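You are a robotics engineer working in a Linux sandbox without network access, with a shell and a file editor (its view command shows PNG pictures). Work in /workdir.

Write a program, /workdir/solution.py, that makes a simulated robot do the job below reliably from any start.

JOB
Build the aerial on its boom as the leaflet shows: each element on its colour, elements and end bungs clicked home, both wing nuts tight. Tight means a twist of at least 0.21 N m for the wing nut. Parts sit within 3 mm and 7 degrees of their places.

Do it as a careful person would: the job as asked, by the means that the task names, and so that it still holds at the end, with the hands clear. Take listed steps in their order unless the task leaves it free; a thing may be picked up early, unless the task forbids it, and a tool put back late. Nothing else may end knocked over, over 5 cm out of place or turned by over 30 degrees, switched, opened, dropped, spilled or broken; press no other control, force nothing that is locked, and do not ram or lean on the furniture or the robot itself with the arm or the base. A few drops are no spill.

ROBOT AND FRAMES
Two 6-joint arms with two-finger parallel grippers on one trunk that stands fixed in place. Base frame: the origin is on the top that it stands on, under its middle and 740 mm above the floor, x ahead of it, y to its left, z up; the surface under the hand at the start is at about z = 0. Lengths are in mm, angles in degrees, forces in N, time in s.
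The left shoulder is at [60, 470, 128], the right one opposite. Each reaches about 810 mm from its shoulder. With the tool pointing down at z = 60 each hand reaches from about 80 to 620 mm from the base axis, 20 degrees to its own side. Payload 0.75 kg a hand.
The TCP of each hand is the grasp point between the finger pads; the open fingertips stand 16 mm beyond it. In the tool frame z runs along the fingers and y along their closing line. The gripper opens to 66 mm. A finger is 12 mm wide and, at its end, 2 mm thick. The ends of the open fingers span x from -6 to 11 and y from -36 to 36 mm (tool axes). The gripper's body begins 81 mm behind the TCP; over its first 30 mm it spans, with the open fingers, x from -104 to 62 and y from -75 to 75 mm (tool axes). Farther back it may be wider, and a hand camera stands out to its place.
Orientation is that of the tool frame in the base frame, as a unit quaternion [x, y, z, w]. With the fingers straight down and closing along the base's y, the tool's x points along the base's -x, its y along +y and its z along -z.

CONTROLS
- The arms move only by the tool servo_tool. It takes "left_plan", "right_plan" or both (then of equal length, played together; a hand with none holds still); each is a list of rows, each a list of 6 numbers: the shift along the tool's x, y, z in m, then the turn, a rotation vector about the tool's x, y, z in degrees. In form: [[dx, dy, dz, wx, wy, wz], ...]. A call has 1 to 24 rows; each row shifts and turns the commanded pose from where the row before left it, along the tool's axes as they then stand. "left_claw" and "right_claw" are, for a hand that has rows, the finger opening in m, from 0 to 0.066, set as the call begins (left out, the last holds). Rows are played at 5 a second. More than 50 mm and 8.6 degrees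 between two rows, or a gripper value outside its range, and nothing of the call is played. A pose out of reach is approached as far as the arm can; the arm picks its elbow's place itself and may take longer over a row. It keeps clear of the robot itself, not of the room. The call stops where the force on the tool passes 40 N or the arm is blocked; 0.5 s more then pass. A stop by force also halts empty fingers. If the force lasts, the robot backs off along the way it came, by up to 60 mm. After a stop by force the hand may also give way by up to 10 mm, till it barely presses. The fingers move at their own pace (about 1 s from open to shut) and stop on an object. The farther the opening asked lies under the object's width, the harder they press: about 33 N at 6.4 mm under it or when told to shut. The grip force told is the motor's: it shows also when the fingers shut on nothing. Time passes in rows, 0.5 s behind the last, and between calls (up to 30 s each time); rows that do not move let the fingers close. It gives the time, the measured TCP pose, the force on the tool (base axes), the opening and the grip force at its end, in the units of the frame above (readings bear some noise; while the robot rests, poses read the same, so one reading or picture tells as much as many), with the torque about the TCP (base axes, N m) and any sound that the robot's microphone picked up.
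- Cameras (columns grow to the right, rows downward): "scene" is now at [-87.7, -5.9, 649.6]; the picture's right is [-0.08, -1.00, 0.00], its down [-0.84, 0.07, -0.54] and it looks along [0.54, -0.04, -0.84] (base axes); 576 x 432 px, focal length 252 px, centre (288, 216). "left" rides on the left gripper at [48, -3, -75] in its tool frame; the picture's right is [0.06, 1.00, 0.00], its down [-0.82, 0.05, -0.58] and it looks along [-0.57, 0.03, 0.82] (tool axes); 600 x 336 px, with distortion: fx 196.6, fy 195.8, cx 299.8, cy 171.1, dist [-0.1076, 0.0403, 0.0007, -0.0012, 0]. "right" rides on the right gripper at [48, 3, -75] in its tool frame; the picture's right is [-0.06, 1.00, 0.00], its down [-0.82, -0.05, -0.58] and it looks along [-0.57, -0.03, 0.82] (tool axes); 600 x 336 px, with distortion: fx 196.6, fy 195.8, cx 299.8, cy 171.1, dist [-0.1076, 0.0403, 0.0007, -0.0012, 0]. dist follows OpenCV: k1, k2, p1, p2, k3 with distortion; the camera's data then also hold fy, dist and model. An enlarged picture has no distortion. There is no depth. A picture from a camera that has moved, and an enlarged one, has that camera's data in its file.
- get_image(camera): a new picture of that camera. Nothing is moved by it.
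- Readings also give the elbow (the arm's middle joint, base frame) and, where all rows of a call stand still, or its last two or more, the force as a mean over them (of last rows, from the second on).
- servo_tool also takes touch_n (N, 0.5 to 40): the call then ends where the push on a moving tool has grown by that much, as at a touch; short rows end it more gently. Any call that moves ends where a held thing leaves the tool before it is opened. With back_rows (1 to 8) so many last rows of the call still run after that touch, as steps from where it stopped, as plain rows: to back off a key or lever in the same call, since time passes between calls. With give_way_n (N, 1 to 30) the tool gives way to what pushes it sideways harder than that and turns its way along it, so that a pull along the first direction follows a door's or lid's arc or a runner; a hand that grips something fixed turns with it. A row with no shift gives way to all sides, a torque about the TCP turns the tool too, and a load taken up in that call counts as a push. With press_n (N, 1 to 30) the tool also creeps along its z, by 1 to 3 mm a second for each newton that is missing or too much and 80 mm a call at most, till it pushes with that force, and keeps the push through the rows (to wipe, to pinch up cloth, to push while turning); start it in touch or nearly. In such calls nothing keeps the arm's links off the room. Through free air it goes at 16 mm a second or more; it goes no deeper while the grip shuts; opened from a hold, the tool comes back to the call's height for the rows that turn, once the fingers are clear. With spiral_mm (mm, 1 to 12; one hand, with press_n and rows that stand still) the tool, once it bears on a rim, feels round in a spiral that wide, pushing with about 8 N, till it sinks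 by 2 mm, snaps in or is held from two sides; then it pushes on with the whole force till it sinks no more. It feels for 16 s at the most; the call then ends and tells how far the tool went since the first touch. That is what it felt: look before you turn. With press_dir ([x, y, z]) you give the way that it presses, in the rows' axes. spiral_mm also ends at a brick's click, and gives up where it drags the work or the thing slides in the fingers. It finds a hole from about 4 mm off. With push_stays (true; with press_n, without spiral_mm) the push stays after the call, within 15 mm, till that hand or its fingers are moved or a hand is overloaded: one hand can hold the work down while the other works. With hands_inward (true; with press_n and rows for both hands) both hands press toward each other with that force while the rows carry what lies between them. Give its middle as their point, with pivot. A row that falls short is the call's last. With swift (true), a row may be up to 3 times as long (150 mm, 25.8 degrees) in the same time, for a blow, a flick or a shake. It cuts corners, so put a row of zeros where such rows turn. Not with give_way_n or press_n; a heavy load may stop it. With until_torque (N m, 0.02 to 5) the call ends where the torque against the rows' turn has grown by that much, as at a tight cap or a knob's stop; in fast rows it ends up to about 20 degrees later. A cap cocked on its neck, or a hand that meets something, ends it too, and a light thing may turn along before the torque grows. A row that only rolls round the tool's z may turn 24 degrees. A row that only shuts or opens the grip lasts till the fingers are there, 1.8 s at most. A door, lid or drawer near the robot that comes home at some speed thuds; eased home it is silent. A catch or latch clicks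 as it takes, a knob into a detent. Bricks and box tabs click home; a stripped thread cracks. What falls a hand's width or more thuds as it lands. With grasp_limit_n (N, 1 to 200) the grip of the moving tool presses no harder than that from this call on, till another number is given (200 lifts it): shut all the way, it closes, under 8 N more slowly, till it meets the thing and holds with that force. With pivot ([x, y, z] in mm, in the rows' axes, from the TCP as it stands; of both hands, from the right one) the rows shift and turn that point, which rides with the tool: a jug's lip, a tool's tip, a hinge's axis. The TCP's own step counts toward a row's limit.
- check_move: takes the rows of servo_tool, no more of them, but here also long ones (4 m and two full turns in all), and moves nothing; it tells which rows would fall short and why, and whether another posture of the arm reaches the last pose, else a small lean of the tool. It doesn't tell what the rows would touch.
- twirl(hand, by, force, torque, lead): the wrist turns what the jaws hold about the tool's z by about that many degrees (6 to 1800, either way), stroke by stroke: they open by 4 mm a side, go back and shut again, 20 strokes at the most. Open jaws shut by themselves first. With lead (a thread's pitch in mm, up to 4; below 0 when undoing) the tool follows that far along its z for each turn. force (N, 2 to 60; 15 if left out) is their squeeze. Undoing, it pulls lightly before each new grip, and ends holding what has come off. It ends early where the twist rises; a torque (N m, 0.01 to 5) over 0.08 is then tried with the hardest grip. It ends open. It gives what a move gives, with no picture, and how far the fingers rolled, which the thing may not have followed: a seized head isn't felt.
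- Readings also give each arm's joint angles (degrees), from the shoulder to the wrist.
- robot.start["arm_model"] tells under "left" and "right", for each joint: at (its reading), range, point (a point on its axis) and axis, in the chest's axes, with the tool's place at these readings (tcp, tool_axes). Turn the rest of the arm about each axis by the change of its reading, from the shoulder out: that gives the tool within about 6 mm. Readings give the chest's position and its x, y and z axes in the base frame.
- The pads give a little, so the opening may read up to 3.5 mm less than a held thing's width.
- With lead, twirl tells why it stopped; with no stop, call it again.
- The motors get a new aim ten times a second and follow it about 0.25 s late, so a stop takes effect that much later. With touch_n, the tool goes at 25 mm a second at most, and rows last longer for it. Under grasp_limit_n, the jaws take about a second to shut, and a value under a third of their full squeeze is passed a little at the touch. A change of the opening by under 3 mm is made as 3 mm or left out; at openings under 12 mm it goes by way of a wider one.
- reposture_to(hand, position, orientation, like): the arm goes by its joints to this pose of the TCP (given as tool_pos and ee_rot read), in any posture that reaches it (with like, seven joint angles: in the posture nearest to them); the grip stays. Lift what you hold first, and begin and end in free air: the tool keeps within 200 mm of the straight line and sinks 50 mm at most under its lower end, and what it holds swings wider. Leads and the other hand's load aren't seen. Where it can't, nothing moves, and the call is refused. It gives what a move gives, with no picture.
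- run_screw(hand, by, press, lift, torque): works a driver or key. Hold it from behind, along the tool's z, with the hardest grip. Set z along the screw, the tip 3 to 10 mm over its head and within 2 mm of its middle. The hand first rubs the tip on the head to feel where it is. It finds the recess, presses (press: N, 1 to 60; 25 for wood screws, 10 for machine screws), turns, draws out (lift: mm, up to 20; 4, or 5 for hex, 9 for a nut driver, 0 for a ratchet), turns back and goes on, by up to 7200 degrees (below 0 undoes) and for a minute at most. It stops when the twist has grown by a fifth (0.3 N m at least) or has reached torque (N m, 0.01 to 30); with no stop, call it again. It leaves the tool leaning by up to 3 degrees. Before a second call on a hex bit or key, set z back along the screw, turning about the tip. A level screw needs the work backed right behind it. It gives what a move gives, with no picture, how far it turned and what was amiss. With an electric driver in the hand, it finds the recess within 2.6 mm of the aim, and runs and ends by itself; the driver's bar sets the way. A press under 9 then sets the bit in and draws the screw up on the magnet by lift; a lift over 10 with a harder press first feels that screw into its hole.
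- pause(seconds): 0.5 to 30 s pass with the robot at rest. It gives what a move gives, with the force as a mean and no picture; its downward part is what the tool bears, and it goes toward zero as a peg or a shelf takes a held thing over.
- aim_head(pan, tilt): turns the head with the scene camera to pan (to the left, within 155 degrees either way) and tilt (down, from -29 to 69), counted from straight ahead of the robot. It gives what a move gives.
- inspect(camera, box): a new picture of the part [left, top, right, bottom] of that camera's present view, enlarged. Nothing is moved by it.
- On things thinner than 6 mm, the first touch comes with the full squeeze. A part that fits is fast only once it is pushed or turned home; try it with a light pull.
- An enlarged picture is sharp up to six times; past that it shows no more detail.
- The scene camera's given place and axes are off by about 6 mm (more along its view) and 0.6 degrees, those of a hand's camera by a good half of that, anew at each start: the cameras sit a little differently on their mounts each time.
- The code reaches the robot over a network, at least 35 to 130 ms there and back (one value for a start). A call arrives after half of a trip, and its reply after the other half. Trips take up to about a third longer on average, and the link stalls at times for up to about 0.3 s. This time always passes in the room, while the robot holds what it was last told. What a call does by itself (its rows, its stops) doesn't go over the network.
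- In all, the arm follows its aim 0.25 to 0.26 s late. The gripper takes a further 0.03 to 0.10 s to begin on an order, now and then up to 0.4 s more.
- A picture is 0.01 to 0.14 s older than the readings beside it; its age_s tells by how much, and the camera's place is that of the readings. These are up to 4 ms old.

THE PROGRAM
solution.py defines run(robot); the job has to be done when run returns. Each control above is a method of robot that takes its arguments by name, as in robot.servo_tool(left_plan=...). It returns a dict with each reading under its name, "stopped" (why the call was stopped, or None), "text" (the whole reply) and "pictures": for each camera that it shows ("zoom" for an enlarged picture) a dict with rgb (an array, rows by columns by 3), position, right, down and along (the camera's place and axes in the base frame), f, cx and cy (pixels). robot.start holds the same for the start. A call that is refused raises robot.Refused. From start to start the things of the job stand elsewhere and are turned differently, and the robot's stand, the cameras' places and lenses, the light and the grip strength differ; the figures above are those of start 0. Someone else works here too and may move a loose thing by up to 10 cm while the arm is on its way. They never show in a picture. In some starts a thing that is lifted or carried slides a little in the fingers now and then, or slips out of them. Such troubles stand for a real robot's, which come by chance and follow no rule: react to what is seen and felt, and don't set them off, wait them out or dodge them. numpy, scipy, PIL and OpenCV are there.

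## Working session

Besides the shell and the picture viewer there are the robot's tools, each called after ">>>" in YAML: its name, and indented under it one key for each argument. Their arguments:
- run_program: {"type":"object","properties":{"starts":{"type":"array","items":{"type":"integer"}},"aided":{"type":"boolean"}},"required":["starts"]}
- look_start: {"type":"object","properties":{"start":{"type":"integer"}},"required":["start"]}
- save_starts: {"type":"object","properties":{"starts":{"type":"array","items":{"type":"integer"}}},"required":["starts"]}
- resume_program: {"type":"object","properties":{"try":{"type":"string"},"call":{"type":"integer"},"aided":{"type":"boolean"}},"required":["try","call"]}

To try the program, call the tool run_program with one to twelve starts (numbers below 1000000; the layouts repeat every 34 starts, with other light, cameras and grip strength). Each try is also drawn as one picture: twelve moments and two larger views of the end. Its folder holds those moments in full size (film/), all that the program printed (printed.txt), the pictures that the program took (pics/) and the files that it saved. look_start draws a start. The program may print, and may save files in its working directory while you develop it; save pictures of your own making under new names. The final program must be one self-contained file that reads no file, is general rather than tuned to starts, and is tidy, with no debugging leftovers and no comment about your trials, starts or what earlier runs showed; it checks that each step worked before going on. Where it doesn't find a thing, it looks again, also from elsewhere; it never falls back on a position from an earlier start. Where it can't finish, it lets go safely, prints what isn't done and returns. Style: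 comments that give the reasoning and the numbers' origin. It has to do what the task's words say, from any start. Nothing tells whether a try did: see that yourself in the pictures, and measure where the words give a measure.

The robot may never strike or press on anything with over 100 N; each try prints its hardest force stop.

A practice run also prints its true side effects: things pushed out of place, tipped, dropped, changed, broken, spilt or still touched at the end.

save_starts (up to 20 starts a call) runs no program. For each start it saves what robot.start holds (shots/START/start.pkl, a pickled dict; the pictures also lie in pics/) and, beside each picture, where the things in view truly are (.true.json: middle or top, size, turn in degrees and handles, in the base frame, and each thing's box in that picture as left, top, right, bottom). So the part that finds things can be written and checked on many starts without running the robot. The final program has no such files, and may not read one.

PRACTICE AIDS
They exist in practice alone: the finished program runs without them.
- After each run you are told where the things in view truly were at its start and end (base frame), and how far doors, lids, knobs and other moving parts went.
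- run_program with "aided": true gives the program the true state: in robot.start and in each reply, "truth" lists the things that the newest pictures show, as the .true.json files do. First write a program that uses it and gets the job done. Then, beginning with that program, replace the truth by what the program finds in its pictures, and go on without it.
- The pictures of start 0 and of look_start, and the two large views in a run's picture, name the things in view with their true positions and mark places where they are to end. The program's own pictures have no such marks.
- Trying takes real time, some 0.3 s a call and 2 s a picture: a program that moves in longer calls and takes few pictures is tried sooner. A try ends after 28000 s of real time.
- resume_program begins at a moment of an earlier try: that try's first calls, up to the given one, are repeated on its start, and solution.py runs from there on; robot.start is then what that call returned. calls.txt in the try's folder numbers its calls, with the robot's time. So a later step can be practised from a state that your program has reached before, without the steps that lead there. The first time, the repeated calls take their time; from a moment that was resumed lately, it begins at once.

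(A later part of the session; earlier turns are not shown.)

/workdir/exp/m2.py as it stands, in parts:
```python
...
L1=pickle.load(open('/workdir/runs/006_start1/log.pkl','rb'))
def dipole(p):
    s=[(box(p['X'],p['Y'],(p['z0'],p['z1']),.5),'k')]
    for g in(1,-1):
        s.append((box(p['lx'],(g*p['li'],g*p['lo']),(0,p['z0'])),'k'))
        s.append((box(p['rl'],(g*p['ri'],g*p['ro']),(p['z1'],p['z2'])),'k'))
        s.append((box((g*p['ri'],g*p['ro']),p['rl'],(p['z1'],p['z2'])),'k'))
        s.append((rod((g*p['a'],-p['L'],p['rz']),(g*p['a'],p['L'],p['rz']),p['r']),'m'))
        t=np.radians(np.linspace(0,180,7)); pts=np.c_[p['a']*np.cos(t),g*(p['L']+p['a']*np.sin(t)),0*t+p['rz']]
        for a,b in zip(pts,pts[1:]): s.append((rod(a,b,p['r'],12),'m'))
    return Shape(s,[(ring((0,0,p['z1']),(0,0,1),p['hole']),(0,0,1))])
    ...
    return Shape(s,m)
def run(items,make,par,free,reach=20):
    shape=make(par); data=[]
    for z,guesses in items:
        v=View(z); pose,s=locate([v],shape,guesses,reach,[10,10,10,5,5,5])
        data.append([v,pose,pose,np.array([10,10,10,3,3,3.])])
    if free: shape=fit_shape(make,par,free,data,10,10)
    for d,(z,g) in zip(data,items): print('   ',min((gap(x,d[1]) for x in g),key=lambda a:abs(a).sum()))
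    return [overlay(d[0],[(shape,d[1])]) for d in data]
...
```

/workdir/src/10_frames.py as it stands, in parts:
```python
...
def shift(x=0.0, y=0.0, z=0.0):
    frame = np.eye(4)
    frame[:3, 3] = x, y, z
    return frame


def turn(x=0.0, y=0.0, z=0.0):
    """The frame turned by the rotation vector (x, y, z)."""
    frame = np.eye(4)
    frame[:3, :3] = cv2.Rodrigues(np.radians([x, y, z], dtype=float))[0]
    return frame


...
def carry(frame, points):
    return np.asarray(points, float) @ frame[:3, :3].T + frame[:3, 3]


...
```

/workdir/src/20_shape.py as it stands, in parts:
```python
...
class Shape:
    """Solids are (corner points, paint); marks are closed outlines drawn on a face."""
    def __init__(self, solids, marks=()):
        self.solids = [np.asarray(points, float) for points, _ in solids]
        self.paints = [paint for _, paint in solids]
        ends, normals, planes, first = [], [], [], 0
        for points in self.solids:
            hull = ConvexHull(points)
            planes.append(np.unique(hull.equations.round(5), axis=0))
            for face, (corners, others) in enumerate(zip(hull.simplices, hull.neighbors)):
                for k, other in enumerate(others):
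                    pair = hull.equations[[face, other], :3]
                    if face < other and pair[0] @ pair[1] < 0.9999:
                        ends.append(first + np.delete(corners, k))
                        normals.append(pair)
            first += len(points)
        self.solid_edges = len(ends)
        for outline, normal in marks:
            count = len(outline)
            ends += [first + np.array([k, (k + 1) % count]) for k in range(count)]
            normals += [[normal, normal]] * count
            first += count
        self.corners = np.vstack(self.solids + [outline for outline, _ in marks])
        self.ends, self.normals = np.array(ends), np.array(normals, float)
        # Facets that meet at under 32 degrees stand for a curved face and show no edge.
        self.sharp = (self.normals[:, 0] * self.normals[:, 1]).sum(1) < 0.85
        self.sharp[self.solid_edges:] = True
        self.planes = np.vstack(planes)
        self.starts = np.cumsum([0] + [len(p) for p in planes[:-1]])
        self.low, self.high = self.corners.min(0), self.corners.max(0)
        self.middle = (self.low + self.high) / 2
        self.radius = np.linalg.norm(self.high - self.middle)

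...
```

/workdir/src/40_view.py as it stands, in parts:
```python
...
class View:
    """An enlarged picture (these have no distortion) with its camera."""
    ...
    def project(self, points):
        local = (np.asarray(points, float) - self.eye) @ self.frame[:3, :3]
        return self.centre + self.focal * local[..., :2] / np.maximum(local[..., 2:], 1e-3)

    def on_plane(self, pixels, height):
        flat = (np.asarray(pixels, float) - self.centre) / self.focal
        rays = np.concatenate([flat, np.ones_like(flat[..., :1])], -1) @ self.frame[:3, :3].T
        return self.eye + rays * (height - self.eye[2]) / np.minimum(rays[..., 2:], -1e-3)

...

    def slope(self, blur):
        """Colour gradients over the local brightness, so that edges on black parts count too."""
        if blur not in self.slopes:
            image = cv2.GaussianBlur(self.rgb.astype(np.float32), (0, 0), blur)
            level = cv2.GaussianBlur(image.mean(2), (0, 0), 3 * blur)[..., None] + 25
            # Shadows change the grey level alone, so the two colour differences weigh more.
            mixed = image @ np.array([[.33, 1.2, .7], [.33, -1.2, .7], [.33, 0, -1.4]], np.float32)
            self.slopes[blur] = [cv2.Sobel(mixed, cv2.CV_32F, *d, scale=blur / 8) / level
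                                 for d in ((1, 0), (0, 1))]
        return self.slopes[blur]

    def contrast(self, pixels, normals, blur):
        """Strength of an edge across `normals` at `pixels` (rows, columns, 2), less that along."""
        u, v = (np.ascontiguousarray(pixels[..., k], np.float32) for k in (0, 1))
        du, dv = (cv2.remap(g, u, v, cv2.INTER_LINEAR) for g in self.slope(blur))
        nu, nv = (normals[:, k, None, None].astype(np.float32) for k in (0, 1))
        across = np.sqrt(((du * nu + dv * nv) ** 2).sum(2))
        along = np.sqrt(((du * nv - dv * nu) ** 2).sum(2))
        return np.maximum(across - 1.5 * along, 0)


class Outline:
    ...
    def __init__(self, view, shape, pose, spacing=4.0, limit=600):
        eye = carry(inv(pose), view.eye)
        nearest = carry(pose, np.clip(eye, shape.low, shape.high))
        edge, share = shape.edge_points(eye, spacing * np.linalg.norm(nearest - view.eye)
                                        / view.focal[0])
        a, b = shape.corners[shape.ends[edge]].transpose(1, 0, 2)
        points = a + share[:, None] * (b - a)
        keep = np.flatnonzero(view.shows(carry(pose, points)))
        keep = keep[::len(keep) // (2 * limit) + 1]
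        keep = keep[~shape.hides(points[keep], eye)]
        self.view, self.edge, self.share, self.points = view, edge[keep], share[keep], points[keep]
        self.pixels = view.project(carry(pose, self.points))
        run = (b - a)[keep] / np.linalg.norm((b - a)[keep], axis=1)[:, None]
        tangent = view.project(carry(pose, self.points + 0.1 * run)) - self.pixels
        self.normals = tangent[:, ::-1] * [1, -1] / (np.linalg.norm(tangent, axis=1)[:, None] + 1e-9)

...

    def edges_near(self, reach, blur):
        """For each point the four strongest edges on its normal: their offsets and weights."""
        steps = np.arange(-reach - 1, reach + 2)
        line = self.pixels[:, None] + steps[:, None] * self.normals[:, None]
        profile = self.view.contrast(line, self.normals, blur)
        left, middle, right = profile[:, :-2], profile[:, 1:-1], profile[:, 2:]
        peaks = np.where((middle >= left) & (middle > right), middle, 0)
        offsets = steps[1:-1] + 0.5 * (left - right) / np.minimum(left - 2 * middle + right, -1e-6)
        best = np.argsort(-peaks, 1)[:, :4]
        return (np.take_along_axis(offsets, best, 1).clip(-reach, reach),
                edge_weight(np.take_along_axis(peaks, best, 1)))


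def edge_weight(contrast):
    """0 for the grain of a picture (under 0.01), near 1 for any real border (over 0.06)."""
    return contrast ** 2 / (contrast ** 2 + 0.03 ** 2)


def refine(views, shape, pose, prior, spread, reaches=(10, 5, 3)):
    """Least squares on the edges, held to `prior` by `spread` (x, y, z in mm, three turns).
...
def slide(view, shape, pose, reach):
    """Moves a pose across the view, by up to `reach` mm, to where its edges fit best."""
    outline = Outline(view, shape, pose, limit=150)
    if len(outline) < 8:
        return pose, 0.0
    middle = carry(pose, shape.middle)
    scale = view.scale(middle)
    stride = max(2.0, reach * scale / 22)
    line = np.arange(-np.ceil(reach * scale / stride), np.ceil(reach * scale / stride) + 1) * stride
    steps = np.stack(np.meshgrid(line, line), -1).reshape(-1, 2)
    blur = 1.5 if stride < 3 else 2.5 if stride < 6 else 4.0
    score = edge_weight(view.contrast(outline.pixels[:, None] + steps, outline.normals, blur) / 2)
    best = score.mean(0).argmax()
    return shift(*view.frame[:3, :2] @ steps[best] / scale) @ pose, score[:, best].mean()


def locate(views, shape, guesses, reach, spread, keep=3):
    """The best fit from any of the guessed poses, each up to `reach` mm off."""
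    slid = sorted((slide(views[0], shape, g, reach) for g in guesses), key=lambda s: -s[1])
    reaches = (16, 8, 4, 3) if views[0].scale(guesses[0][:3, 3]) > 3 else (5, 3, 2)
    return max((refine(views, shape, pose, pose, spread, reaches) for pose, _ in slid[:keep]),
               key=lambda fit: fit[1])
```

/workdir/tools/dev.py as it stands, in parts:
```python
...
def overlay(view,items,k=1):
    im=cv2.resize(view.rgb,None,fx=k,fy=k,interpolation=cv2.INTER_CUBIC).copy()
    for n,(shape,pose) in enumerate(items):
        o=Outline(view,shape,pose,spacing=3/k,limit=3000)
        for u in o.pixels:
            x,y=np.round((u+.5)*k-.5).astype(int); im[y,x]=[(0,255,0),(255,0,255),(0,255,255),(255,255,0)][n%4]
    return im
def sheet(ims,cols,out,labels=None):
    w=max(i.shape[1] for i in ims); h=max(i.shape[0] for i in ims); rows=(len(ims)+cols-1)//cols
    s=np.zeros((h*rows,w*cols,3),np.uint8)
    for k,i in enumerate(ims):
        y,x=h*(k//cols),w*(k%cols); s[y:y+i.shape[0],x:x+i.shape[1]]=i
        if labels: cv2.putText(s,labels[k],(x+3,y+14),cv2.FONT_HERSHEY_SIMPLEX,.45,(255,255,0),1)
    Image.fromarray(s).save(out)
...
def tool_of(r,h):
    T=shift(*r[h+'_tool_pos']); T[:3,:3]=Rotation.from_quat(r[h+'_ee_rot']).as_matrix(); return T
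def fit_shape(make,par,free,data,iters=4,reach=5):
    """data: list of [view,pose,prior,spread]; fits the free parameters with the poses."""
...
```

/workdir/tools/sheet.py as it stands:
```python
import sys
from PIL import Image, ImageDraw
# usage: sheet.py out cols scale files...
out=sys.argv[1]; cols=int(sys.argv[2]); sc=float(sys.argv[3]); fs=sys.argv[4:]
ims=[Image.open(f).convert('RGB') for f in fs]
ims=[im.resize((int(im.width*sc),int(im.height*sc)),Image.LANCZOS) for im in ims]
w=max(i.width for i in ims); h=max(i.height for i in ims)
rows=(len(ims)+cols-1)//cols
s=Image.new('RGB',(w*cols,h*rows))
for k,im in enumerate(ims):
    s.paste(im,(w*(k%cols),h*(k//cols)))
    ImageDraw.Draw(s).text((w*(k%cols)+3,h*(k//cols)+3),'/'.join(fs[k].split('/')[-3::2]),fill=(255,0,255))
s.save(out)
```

View /workdir/pics/a.png

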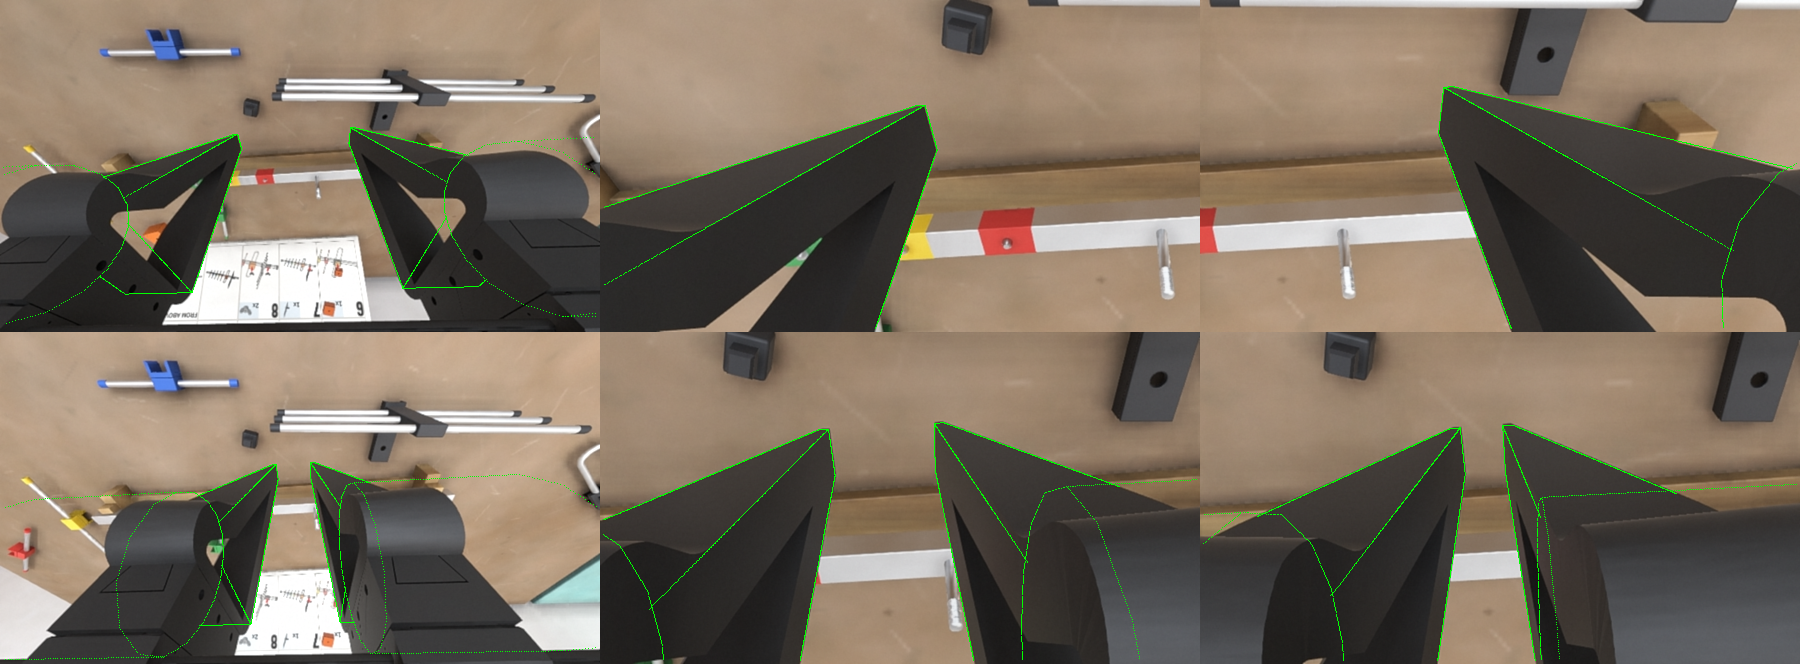

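```bash
cd /workdir; cat > exp/m4.py <<'EOF'
exec(open('/workdir/tools/dev.py').read())
def fingers(w):
    s=[]
    for g in(1,-1):
        def sec(z,xa,xb,ya,yb): return [(x,g*(w/2+y),z) for x in(xa,xb) for y in(ya,yb)]
        s.append((np.array(sec(24.9,-5,4.9,.1,2)+sec(-25,-22.4,14.7,4.95,24.7)),'k'))
    return Shape(s)
def undist(p,k=2):
    K=np.array([[p['f'],0,p['cx']-.5],[0,p['fy'],p['cy']-.5],[0,0,1]]); K2=np.array([[p['f']*k,0,300*k/2-.5+100],[0,p['f']*k,100*k-.5-40],[0,0,1]])
    m=cv2.initUndistortRectifyMap(K,np.array(p['dist']),None,K2,(800,400),cv2.CV_32FC1)
    q=dict(p); q['rgb']=cv2.remap(p['rgb'],*m,cv2.INTER_CUBIC); q['f']=q['fy']=K2[0,0]; q['cx']=K2[0,2]+.5; q['cy']=K2[1,2]+.5; return q
if __name__=='__main__':
  A=[];ims=[]
  for i in range(20):
    d=pickle.load(open(f'/workdir/shots/{i}/start.pkl','rb'))
    for h in('left','right'):
        v=View(undist(d['pictures'][h])); T=tool_of(d,h); sh=fingers(d[h+'_gripper_width'])
        g=[T@shift(*(np.array([-.57,0,.82])*k)) for k in(-12,-8,-4,0,4)]
        pose,s=max((refine([v],sh,slide(v,sh,x,8)[0],T,[8,8,8,.4,.4,.4],(16,8,4,3)) for x in g),key=lambda a:a[1])
        e=gap(np.eye(4),inv(T)@pose); cam=inv(T)@v.frame
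        print(i,h,round(s,2),e,'tip',carry(inv(T)@pose,[0,0,24.9]),'cam',cam[:3,3],d['pictures'][h]['f'],d['pictures'][h]['rgb'].shape); A.append(carry(inv(T)@pose,[0,0,24.9]))
        if i<2: ims.append(overlay(v,[(sh,pose)]))
  print(np.mean(A,0),np.std(A,0),np.median(A,0))
EOF
python3 exp/m4.py
```

```text
0 left 0.51 [ 3.88 -1.37 -6.93  0.2  -0.15 -0.05] tip [ 3.81 -1.45 17.97] cam [ 48.64  -3.95 -74.85] 196.6 (336, 600, 3)
0 right 0.47 [ 0.52 -1.67 -0.83 -0.29  0.01  0.11] tip [ 0.53 -1.54 24.07] cam [ 47.63   4.24 -74.56] 196.6 (336, 600, 3)
1 left 0.5 [ 0.87 -0.45 -3.98 -0.    0.29 -0.03] tip [ 1.   -0.45 20.92] cam [ 48.25  -1.94 -75.03] 196.6 (336, 600, 3)
1 right 0.52 [ 1.53  1.06 -6.69 -0.1   0.02 -0.26] tip [ 1.54  1.1  18.21] cam [ 47.19   1.85 -74.45] 196.6 (336, 600, 3)
2 left 0.46 [-4.96 -2.37 -5.67 -0.01  0.39  0.55] tip [-4.79 -2.36 19.23] cam [ 48.25  -1.9  -74.93] 196.6 (336, 600, 3)
2 right 0.51 [ 0.04  2.61 -7.27  0.12  0.19 -0.02] tip [ 0.13  2.56 17.62] cam [ 47.45   2.15 -74.54] 196.6 (336, 600, 3)
3 left 0.51 [ 3.1  -0.79 -7.72 -0.   -0.01 -0.2 ] tip [ 3.1  -0.79 17.18] cam [ 47.55  -2.09 -74.83] 196.6 (336, 600, 3)
3 right 0.49 [-2.33 -0.11 -8.99 -0.14  0.12  0.02] tip [-2.28 -0.05 15.9 ] cam [ 47.99   1.65 -74.34] 196.6 (336, 600, 3)
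4 left 0.57 [  6.12  -4.3  -12.16   0.1   -0.16  -0.17] tip [ 6.05 -4.35 12.74] cam [ 47.54  -3.49 -75.05] 196.6 (336, 600, 3)
4 right 0.49 [  3.56  -2.   -10.65   0.37   0.29  -0.03] tip [ 3.69 -2.16 14.25] cam [ 48.83   3.35 -74.44] 196.6 (336, 600, 3)
5 left 0.55 [  1.37  -1.03 -10.5    0.23  -0.25   0.19] tip [ 1.26 -1.14 14.4 ] cam [ 46.94  -2.99 -74.95] 196.6 (336, 600, 3)
5 right 0.53 [ 5.46 -1.29 -7.33  0.21  0.44 -0.17] tip [ 5.65 -1.38 17.57] cam [ 49.34   2.4  -74.34] 196.6 (336, 600, 3)
6 left 0.56 [  5.25   2.   -11.03  -0.25   0.3    0.23] tip [ 5.38  2.11 13.87] cam [ 48.05  -2.04 -75.15] 196.6 (336, 600, 3)
6 right 0.49 [-1.54  0.79 -5.77 -0.11  0.2   0.  ] tip [-1.45  0.84 19.13] cam [ 47.35   1.95 -74.43] 196.6 (336, 600, 3)
7 left 0.52 [ 2.72  3.51 -7.59  0.18  0.19  0.07] tip [ 2.8   3.43 17.31] cam [ 48.74  -3.6  -74.84] 196.6 (336, 600, 3)
7 right 0.54 [ 3.15  1.66 -8.68 -0.23  0.06  0.01] tip [ 3.18  1.76 16.22] cam [ 47.5    3.75 -74.36] 196.6 (336, 600, 3)
8 left 0.48 [ 4.64 -1.93 -9.88  0.36  0.03  0.1 ] tip [ 4.66 -2.09 15.02] cam [ 47.75  -3.75 -74.95] 196.6 (336, 600, 3)
8 right 0.5 [  6.53   4.59 -12.67  -0.08   0.08   0.14] tip [ 6.56  4.63 12.23] cam [ 48.74   3.9  -74.62] 196.6 (336, 600, 3)
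9 left 0.54 [ 3.54  1.45 -7.85  0.05 -0.1  -0.1 ] tip [ 3.5   1.43 17.05] cam [ 48.15  -1.85 -74.92] 196.6 (336, 600, 3)
9 right 0.51 [  2.87  -1.42 -10.03   0.03   0.37   0.25] tip [ 3.03 -1.44 14.87] cam [ 47.34   1.9  -74.53] 196.6 (336, 600, 3)
10 left 0.45 [-0.11  1.88 -6.73  0.23  0.16  0.16] tip [-0.04  1.78 18.17] cam [ 47.4   -1.69 -75.13] 196.6 (336, 600, 3)
10 right 0.52 [  1.76  -5.22 -10.65  -0.11   0.3   -0.23] tip [ 1.89 -5.18 14.25] cam [ 48.3    1.45 -74.83] 196.6 (336, 600, 3)
11 left 0.5 [ 6.28  0.72 -7.62 -0.15  0.1   0.23] tip [ 6.32  0.78 17.28] cam [ 47.9   -2.29 -74.94] 196.6 (336, 600, 3)
11 right 0.52 [ 2.56 -1.34 -6.17  0.09  0.1  -0.56] tip [ 2.6  -1.38 18.73] cam [ 47.9    1.85 -74.53] 196.6 (336, 600, 3)
12 left 0.55 [  5.87   0.69 -12.98   0.15   0.02  -0.18] tip [ 5.88  0.62 11.92] cam [ 48.9   -2.6  -74.92] 196.6 (336, 600, 3)
12 right 0.52 [  2.86   2.84 -13.    -0.13   0.26   0.07] tip [ 2.97  2.9  11.9 ] cam [ 46.99   3.25 -74.68] 196.6 (336, 600, 3)
13 left 0.45 [-1.43  0.83 -2.44  0.15  0.11 -0.02] tip [-1.38  0.76 22.46] cam [ 48.15  -4.1  -74.55] 196.6 (336, 600, 3)
13 right 0.52 [  1.78  -1.   -12.45   0.04  -0.2   -0.03] tip [ 1.7  -1.02 12.45] cam [ 47.94   4.4  -74.65] 196.6 (336, 600, 3)
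14 left 0.47 [ 1.35  0.8  -4.55 -0.02  0.01  0.03] tip [ 1.35  0.81 20.35] cam [ 47.55  -1.94 -75.34] 196.6 (336, 600, 3)
14 right 0.53 [ 2.27  0.26 -6.3  -0.05 -0.23  0.07] tip [ 2.17  0.28 18.6 ] cam [ 47.7    1.89 -74.84] 196.6 (336, 600, 3)
15 left 0.49 [ 7.64 -3.18 -9.07 -0.22  0.29  0.66] tip [ 7.76 -3.08 15.83] cam [ 46.9   -3.6  -74.88] 196.6 (336, 600, 3)
15 right 0.47 [ 4.42  1.   -7.36 -0.36  0.05  0.21] tip [ 4.44  1.15 17.54] cam [ 49.55   3.45 -74.64] 196.6 (336, 600, 3)
16 left 0.51 [  2.99   1.42 -11.11   0.07  -0.21   0.07] tip [ 2.9   1.38 13.79] cam [ 48.15  -1.6  -75.13] 196.6 (336, 600, 3)
16 right 0.52 [ 2.66 -3.15 -5.05  0.23  0.24  0.02] tip [ 2.76 -3.25 19.85] cam [ 46.69   1.99 -74.85] 196.6 (336, 600, 3)
17 left 0.51 [ 1.54  0.19 -5.79 -0.11  0.06  0.11] tip [ 1.57  0.23 19.11] cam [ 48.85  -3.05 -75.04] 196.6 (336, 600, 3)
17 right 0.55 [ 2.21  1.76 -8.86  0.01  0.16 -0.23] tip [ 2.28  1.75 16.04] cam [ 47.19   3.5  -74.35] 196.6 (336, 600, 3)
18 left 0.51 [-1.24  3.74 -2.36 -0.04  0.19 -0.2 ] tip [-1.16  3.75 22.54] cam [ 46.9   -2.74 -75.04] 196.6 (336, 600, 3)
18 right 0.48 [  3.06  -1.04 -10.81   0.    -0.05  -0.15] tip [ 3.03 -1.04 14.09] cam [ 48.69   2.3  -74.43] 196.6 (336, 600, 3)
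19 left 0.49 [ 2.5  -1.54 -7.11 -0.14  0.12  0.  ] tip [ 2.55 -1.48 17.79] cam [ 49.    -2.95 -74.94] 196.6 (336, 600, 3)
19 right 0.47 [-1.42  0.6  -3.97  0.13  0.33 -0.15] tip [-1.28  0.54 20.93] cam [ 46.49   3.45 -74.57] 196.6 (336, 600, 3)
[ 2.39 -0.03 16.98] [2.61 2.14 3.01] [ 2.68  0.26 17.3 ]
```

```bash
cd /workdir; python3 - <<'EOF'
import re
s=open('src/20_shape.py').read()
s=s.replace("""        ends, normals, planes, first = [], [], [], 0
        for points in self.solids:
""","""        ends, normals, planes, glossy, first = [], [], [], [], 0
        for points, paint in zip(self.solids, self.paints):
""")
s=s.replace("""                        normals.append(pair)
""","""                        normals.append(pair)
                        glossy.append(paint == "rod")
""")
s=s.replace("""        self.planes = np.vstack(planes)
""","""        self.glossy = np.r_[glossy, np.zeros(len(ends) - len(glossy), bool)]
        self.planes = np.vstack(planes)
""")
open('src/20_shape.py','w').write(s)
s=open('src/40_view.py').read()
s=s.replace('''    def slope(self, blur):
        """Colour gradients over the local brightness, so that edges on black parts count too."""
        if blur not in self.slopes:
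            image = cv2.GaussianBlur(self.rgb.astype(np.float32), (0, 0), blur)
            level = cv2.GaussianBlur(image.mean(2), (0, 0), 3 * blur)[..., None] + 25
            # Shadows change the grey level alone, so the two colour differences weigh more.
            mixed = image @ np.array([[.33, 1.2, .7], [.33, -1.2, .7], [.33, 0, -1.4]], np.float32)
            self.slopes[blur] = [cv2.Sobel(mixed, cv2.CV_32F, *d, scale=blur / 8) / level
                                 for d in ((1, 0), (0, 1))]
        return self.slopes[blur]

    def contrast(self, pixels, normals, blur):
        """Strength of an edge across `normals` at `pixels` (rows, columns, 2), less that along."""
        u, v = (np.ascontiguousarray(pixels[..., k], np.float32) for k in (0, 1))
        du, dv = (cv2.remap(g, u, v, cv2.INTER_LINEAR) for g in self.slope(blur))
        nu, nv = (normals[:, k, None, None].astype(np.float32) for k in (0, 1))
        across = np.sqrt(((du * nu + dv * nv) ** 2).sum(2))
        along = np.sqrt(((du * nv - dv * nu) ** 2).sum(2))
        return np.maximum(across - 1.5 * along, 0)
''','''    def slope(self, blur):
        """Gradients along the columns and rows: three of colour, and one of brownness.

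        Those of colour are taken over the local brightness, so edges on black parts count too."""
        if blur not in self.slopes:
            image = cv2.GaussianBlur(self.rgb.astype(np.float32), (0, 0), blur)
            grey = cv2.transform(image, np.full((1, 3), 1 / 3))
            level = cv2.GaussianBlur(grey, (0, 0), 3 * blur) + 25
            # Shadows change the grey level alone, so the two colour differences weigh more.
            mixed = cv2.transform(image, np.array([[.33, .33, .33], [1.2, -1.2, 0], [.7, .7, -1.4]]))
            layers = cv2.merge([mixed, (image[..., 0] - image[..., 2]) / (grey + 25)])
            gain = cv2.merge([1 / level] * 3 + [np.ones_like(level)])
            self.slopes[blur] = [cv2.Sobel(layers, cv2.CV_32F, *d, scale=blur / 8) * gain
                                 for d in ((1, 0), (0, 1))]
        return self.slopes[blur]
''')
s=s.replace('''        self.pixels = view.project(carry(pose, self.points))
''','''        self.glossy = shape.glossy[self.edge]
        self.pixels = view.project(carry(pose, self.points))
''')
s=s.replace('''    def edges_near(self, reach, blur):
        """For each point the four strongest edges on its normal: their offsets and weights."""
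        steps = np.arange(-reach - 1, reach + 2)
        line = self.pixels[:, None] + steps[:, None] * self.normals[:, None]
        profile = self.view.contrast(line, self.normals, blur)
''','''    def contrast(self, pixels, blur):
        """How strong an edge runs the way of each point's own, at a row of pixels for each point.

        Also how far to trust it: a rod's highlights look like edges, but its true outline is
        told from them by the change from brown to grey."""
        u, v = (np.ascontiguousarray(pixels[..., k], np.float32) for k in (0, 1))
        du, dv = (cv2.remap(g, u, v, cv2.INTER_LINEAR) for g in self.view.slope(blur))
        nu, nv = (self.normals[:, k, None, None].astype(np.float32) for k in (0, 1))
        across, along = du * nu + dv * nv, du * nv - dv * nu
        across, along, brown = (np.sqrt(np.einsum("ijk,ijk->ij", g, g))
                                for g in (across[..., :3], along[..., :3], across[..., 3:]))
        trust = np.where(self.glossy[:, None], 0.15 + 0.85 * edge_weight(1.5 * brown), 1.0)
        return np.maximum(across - 1.5 * along, 0), trust

    def edges_near(self, reach, blur):
        """For each point the four strongest edges on its normal: their offsets and weights."""
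        steps = np.arange(-reach - 1, reach + 2)
        line = self.pixels[:, None] + steps[:, None] * self.normals[:, None]
        profile, trust = self.contrast(line, blur)
''')
s=s.replace('''        best = np.argsort(-peaks, 1)[:, :4]
        return (np.take_along_axis(offsets, best, 1).clip(-reach, reach),
                edge_weight(np.take_along_axis(peaks, best, 1)))
''','''        weights = edge_weight(peaks) * trust[:, 1:-1]
        best = np.argsort(-weights, 1)[:, :4]
        return (np.take_along_axis(offsets, best, 1).clip(-reach, reach),
                np.take_along_axis(weights, best, 1))
''')
s=s.replace('''    score = edge_weight(view.contrast(outline.pixels[:, None] + steps, outline.normals, blur) / 2)
    best = score.mean(0).argmax()
    return shift(*view.frame[:3, :2] @ steps[best] / scale) @ pose, score[:, best].mean()
''','''    contrast, trust = outline.contrast(outline.pixels[:, None] + steps, blur)
    score = (edge_weight(contrast / 2) * trust).mean(0)
    return shift(*view.frame[:3, :2] @ steps[score.argmax()] / scale) @ pose, score.max()
''')
open('src/40_view.py','w').write(s)

s=open('exp/m2.py').read()
s=s.replace("p['r']),'m')","p['r']),'rod')").replace("p['r'],12),'m')","p['r'],12),'rod')")
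s=s[:s.index('def run(')]+'''
def fing(w):
    s=[]
    for g in(1,-1):
        def sec(z,xa,xb,ya,yb): return [(x,g*(w/2+y),z) for x in(xa,xb) for y in(ya,yb)]
        s.append((np.array(sec(16.5,-2.6,7.3,.1,2)+sec(-53.4,-27,21,6.9,33.8)),'k'))
    return Shape(s)
def run(items,make,par,free,reach=20):
    shape=make(par); data=[]
    for z,guesses,T in items:
        v=View(z); sh=fing(66); T=max((refine([v],sh,slide(v,sh,T@shift(*(np.array([-.57,0,.82])*k)),8)[0],T,[4,4,4,.4,.4,.4],(16,8,4,3)) for k in(-4,0,4)),key=lambda a:a[1])[0]
        v.blockers=[(sh,T,1.)]
        c=v.on_plane(v.size/2,20)
        pose,s=locate([v],shape,[shift(*c)@turn(z=a)@shift(*-c)@g for g in guesses for a in(-3,-1.5,0,1.5,3,4.5)],reach,[10,10,10,3,3,3])
        data.append([v,pose,pose,np.array([10,10,10,3,3,3.])])
    if free: shape=fit_shape(make,par,free,data,10,6)
    for d,(z,g,T) in zip(data,items): print('   ',min((gap(x,d[1]) for x in g),key=lambda a:abs(a).sum()))
    return [overlay(d[0],[(shape,d[1])]) for d in data]
sel=lambda L,names,g:[(z,g,tool_of(r,h)) for n,h,c,z,r in L if n in names]
PD=dict(X=44,Y=44,z0=9,z1=14,z2=18,lx=42,li=8,lo=11,rl=24,ri=13.8,ro=15.8,a=14,L=97.5,rz=11,r=3,hole=3.3)
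PR=dict(x0=-18,x1=50,W=22,z0=7,z1=11,I=8,u0=36.5,u1=46.5,UW=22,H=84,rz=23,dz=27.5,r=3,c=117,cr=3.2,hole=3.3)
PB=dict(s1=-62,h1=83,s2=-183,h2=60,sr=2.5,b0=9,db=46,bw=11,pr=2,pr2=1.3,ph=49,c0=208,c1=224,cw=60,ch=30,ki=9,ko=18,kh=41.3,o=5.5,rw=23,rh=10)
if __name__=='__main__':
  w=sys.argv[1]
  if w=='d':
    ims=run(sel(L,['dipole'],[shift(166,268,0)@turn(z=-4)])+sel(L1,['dipole'],[shift(275,403,0)@turn(z=96)])[::2],dipole,PD,[k for k in PD if k not in('X','r','z2')])
    ims=[ims[i] for i in(0,3,4,5,7,8)]
  if w=='r':
    ims=run(sel(L,['refl'],[shift(493,352,0)@turn(z=-72)@shift(-16)])+sel(L1,['refl'],[shift(376,294,0)@turn(z=90)@shift(-16)])[:5],refl,PR,[k for k in PR if k not in('H','r')])
    ims=[ims[i] for i in(0,2,3,5,6,8)]
  if w=='b':
    ims=run(sel(L,['boom'],[shift(378,-10,0)@turn(z=-90)]),boom,PB,[k for k in PB if k not in('sr',)])
    ims=[ims[i] for i in(1,7,10,11,13,14)]
  sheet(ims,3,'/workdir/pics/%s.png'%w)
'''
open('exp/m2.py','w').write(s)
EOF
for w in d r b; do python3 exp/m2.py $w; done; python3 tools/sheet.py pics/a.png 1 1 pics/d.png pics/r.png pics/b.png
```

```text
{'Y': (44.9, 0.17), 'z0': (9.82, 0.12), 'z1': (13.34, 0.08), 'lx': (44.11, 0.27), 'li': (8.31, 0.21), 'lo': (10.27, 0.17), 'rl': (24.13, 0.18), 'ri': (14.18, 0.05), 'ro': (15.64, 0.05), 'a': (14.08, 0.04), 'L': (96.2, 0.59), 'rz': (10.38, 0.11), 'hole': (3.27, 0.1)} [0.46 0.5  0.57 0.39 0.39 0.51 0.52 0.53 0.6 ]
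    [ 5.47  0.41 -1.7   1.43  1.07  4.17]
    [ 5.47  2.18 -1.84  1.21  1.45  4.19]
    [ 7.19  1.37 -6.83 -1.35 -9.18  3.4 ]
    [ 7.36 -1.62 -0.53 -2.33 -6.79  3.2 ]
    [ 2.07 -1.72  2.41 -2.01  0.28  2.19]
    [-1.66  2.89 -0.73  0.4   2.81  2.53]
    [-1.59  2.7  -0.68  0.4   2.85  2.54]
    [ 1.08 -2.74 -3.33  1.84 -0.09  1.06]
    [ 1.95 -0.08 -6.38  2.41  1.09  1.17]
{'x0': (-18.27, 0.2), 'x1': (52.88, 0.36), 'W': (22.4, 0.09), 'z0': (11.35, 0.13), 'z1': (11.38, 0.14), 'I': (11.19, 0.06), 'u0': (36.48, 0.21), 'u1': (46.46, 0.24), 'UW': (21.88, 0.16), 'rz': (21.35, 0.22), 'dz': (28.15, 0.12), 'c': (118.32, 0.46), 'cr': (3.2, 0.16), 'hole': (3.17, 0.13)} [0.55 0.54 0.66 0.6  0.52 0.34 0.47 0.64 0.69 0.52 0.52 0.62]
    [-0.14  0.73  0.49 -0.89 -1.39  4.1 ]
    [ 2.83  3.17  0.19  1.14 -5.62  4.33]
    [ 3.39 -1.19  2.57 -1.9  -1.65  2.75]
    [ 1.25  0.23  0.97 -1.65  0.42  2.82]
    [-2.51  1.26 -0.97  1.42  2.56  3.23]
    [-6.39 -3.64  9.15  0.88 -1.34  4.05]
    [-0.19  4.   -1.61  0.04 -3.5   3.75]
    [ 1.5  -5.66 -5.64 -1.1   0.57  0.61]
    [ 2.28 -2.25 -4.08 -0.85  0.76  0.78]
    [ 1.86 -3.75 -7.56 -2.01  0.13  0.88]
    [-0.86 -0.91 -5.13 -1.21  0.39  0.05]
    [ 3.41 -3.16 -3.8  -1.86 -0.33  0.29]
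{'s1': (-69.64, 0.48), 'h1': (82.73, 0.45), 's2': (-182.72, 0.26), 'h2': (59.16, 0.42), 'b0': (-1.16, 0.39), 'db': (47.27, 0.09), 'bw': (11.73, 0.05), 'pr': (2.15, 0.09), 'pr2': (1.01, 0.19), 'ph': (49.42, 0.31), 'c0': (208.02, 0.14), 'c1': (224.24, 0.12), 'cw': (59.65, 0.24), 'ch': (29.99, 0.19), 'ki': (8.87, 0.1), 'ko': (18.17, 0.11), 'kh': (41.81, 0.14), 'o': (5.36, 0.14), 'rw': (23.47, 0.18), 'rh': (8.5, 0.23)} [0.69 0.72 0.71 0.64 0.54 0.56 0.73 0.74 0.68 0.71 0.71 0.69 0.59 0.52 0.14 0.77 0.61 0.7 ]
    [12.07 -0.03 -1.57  1.1  -0.6   4.52]
    [ 9.91 -3.47  6.46 -1.44 -1.66  3.71]
    [17.95  2.93 -3.18  0.81 -0.6   4.2 ]
    [11.72 -1.85 11.74 -2.3  -0.52  2.86]
    [12.62  0.89  4.65 -0.84  0.88  3.5 ]
    [  8.18   2.56 -11.79   2.91   2.08   2.97]
    [ 6.16  0.49 -2.69  0.67 -0.97  4.4 ]
    [ 4.14 -4.68  3.4  -2.2  -1.14  3.17]
    [ 5.   -1.22  2.73 -1.15 -4.85  3.41]
    [-8.43  7.91  1.    2.95  2.26 -0.66]
    [-4.28  0.75 -7.38  2.07 -2.59 -1.63]
    [ 2.56  5.66  5.8   3.08 -0.29 -2.12]
    [ 2.63 -5.02 -1.91  2.49  3.41 -2.51]
    [18.17  2.6   9.1   3.24 -3.94 -2.59]
    [22.99  5.38 18.75  1.42  2.17 -1.07]
    [-4.46  4.53 -0.02  3.03  0.29 -1.46]
    [-3.46 -5.06 -7.93  2.23  3.45 -2.04]
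    [ 4.22  1.19  1.62  2.78  2.36 -2.31]
```

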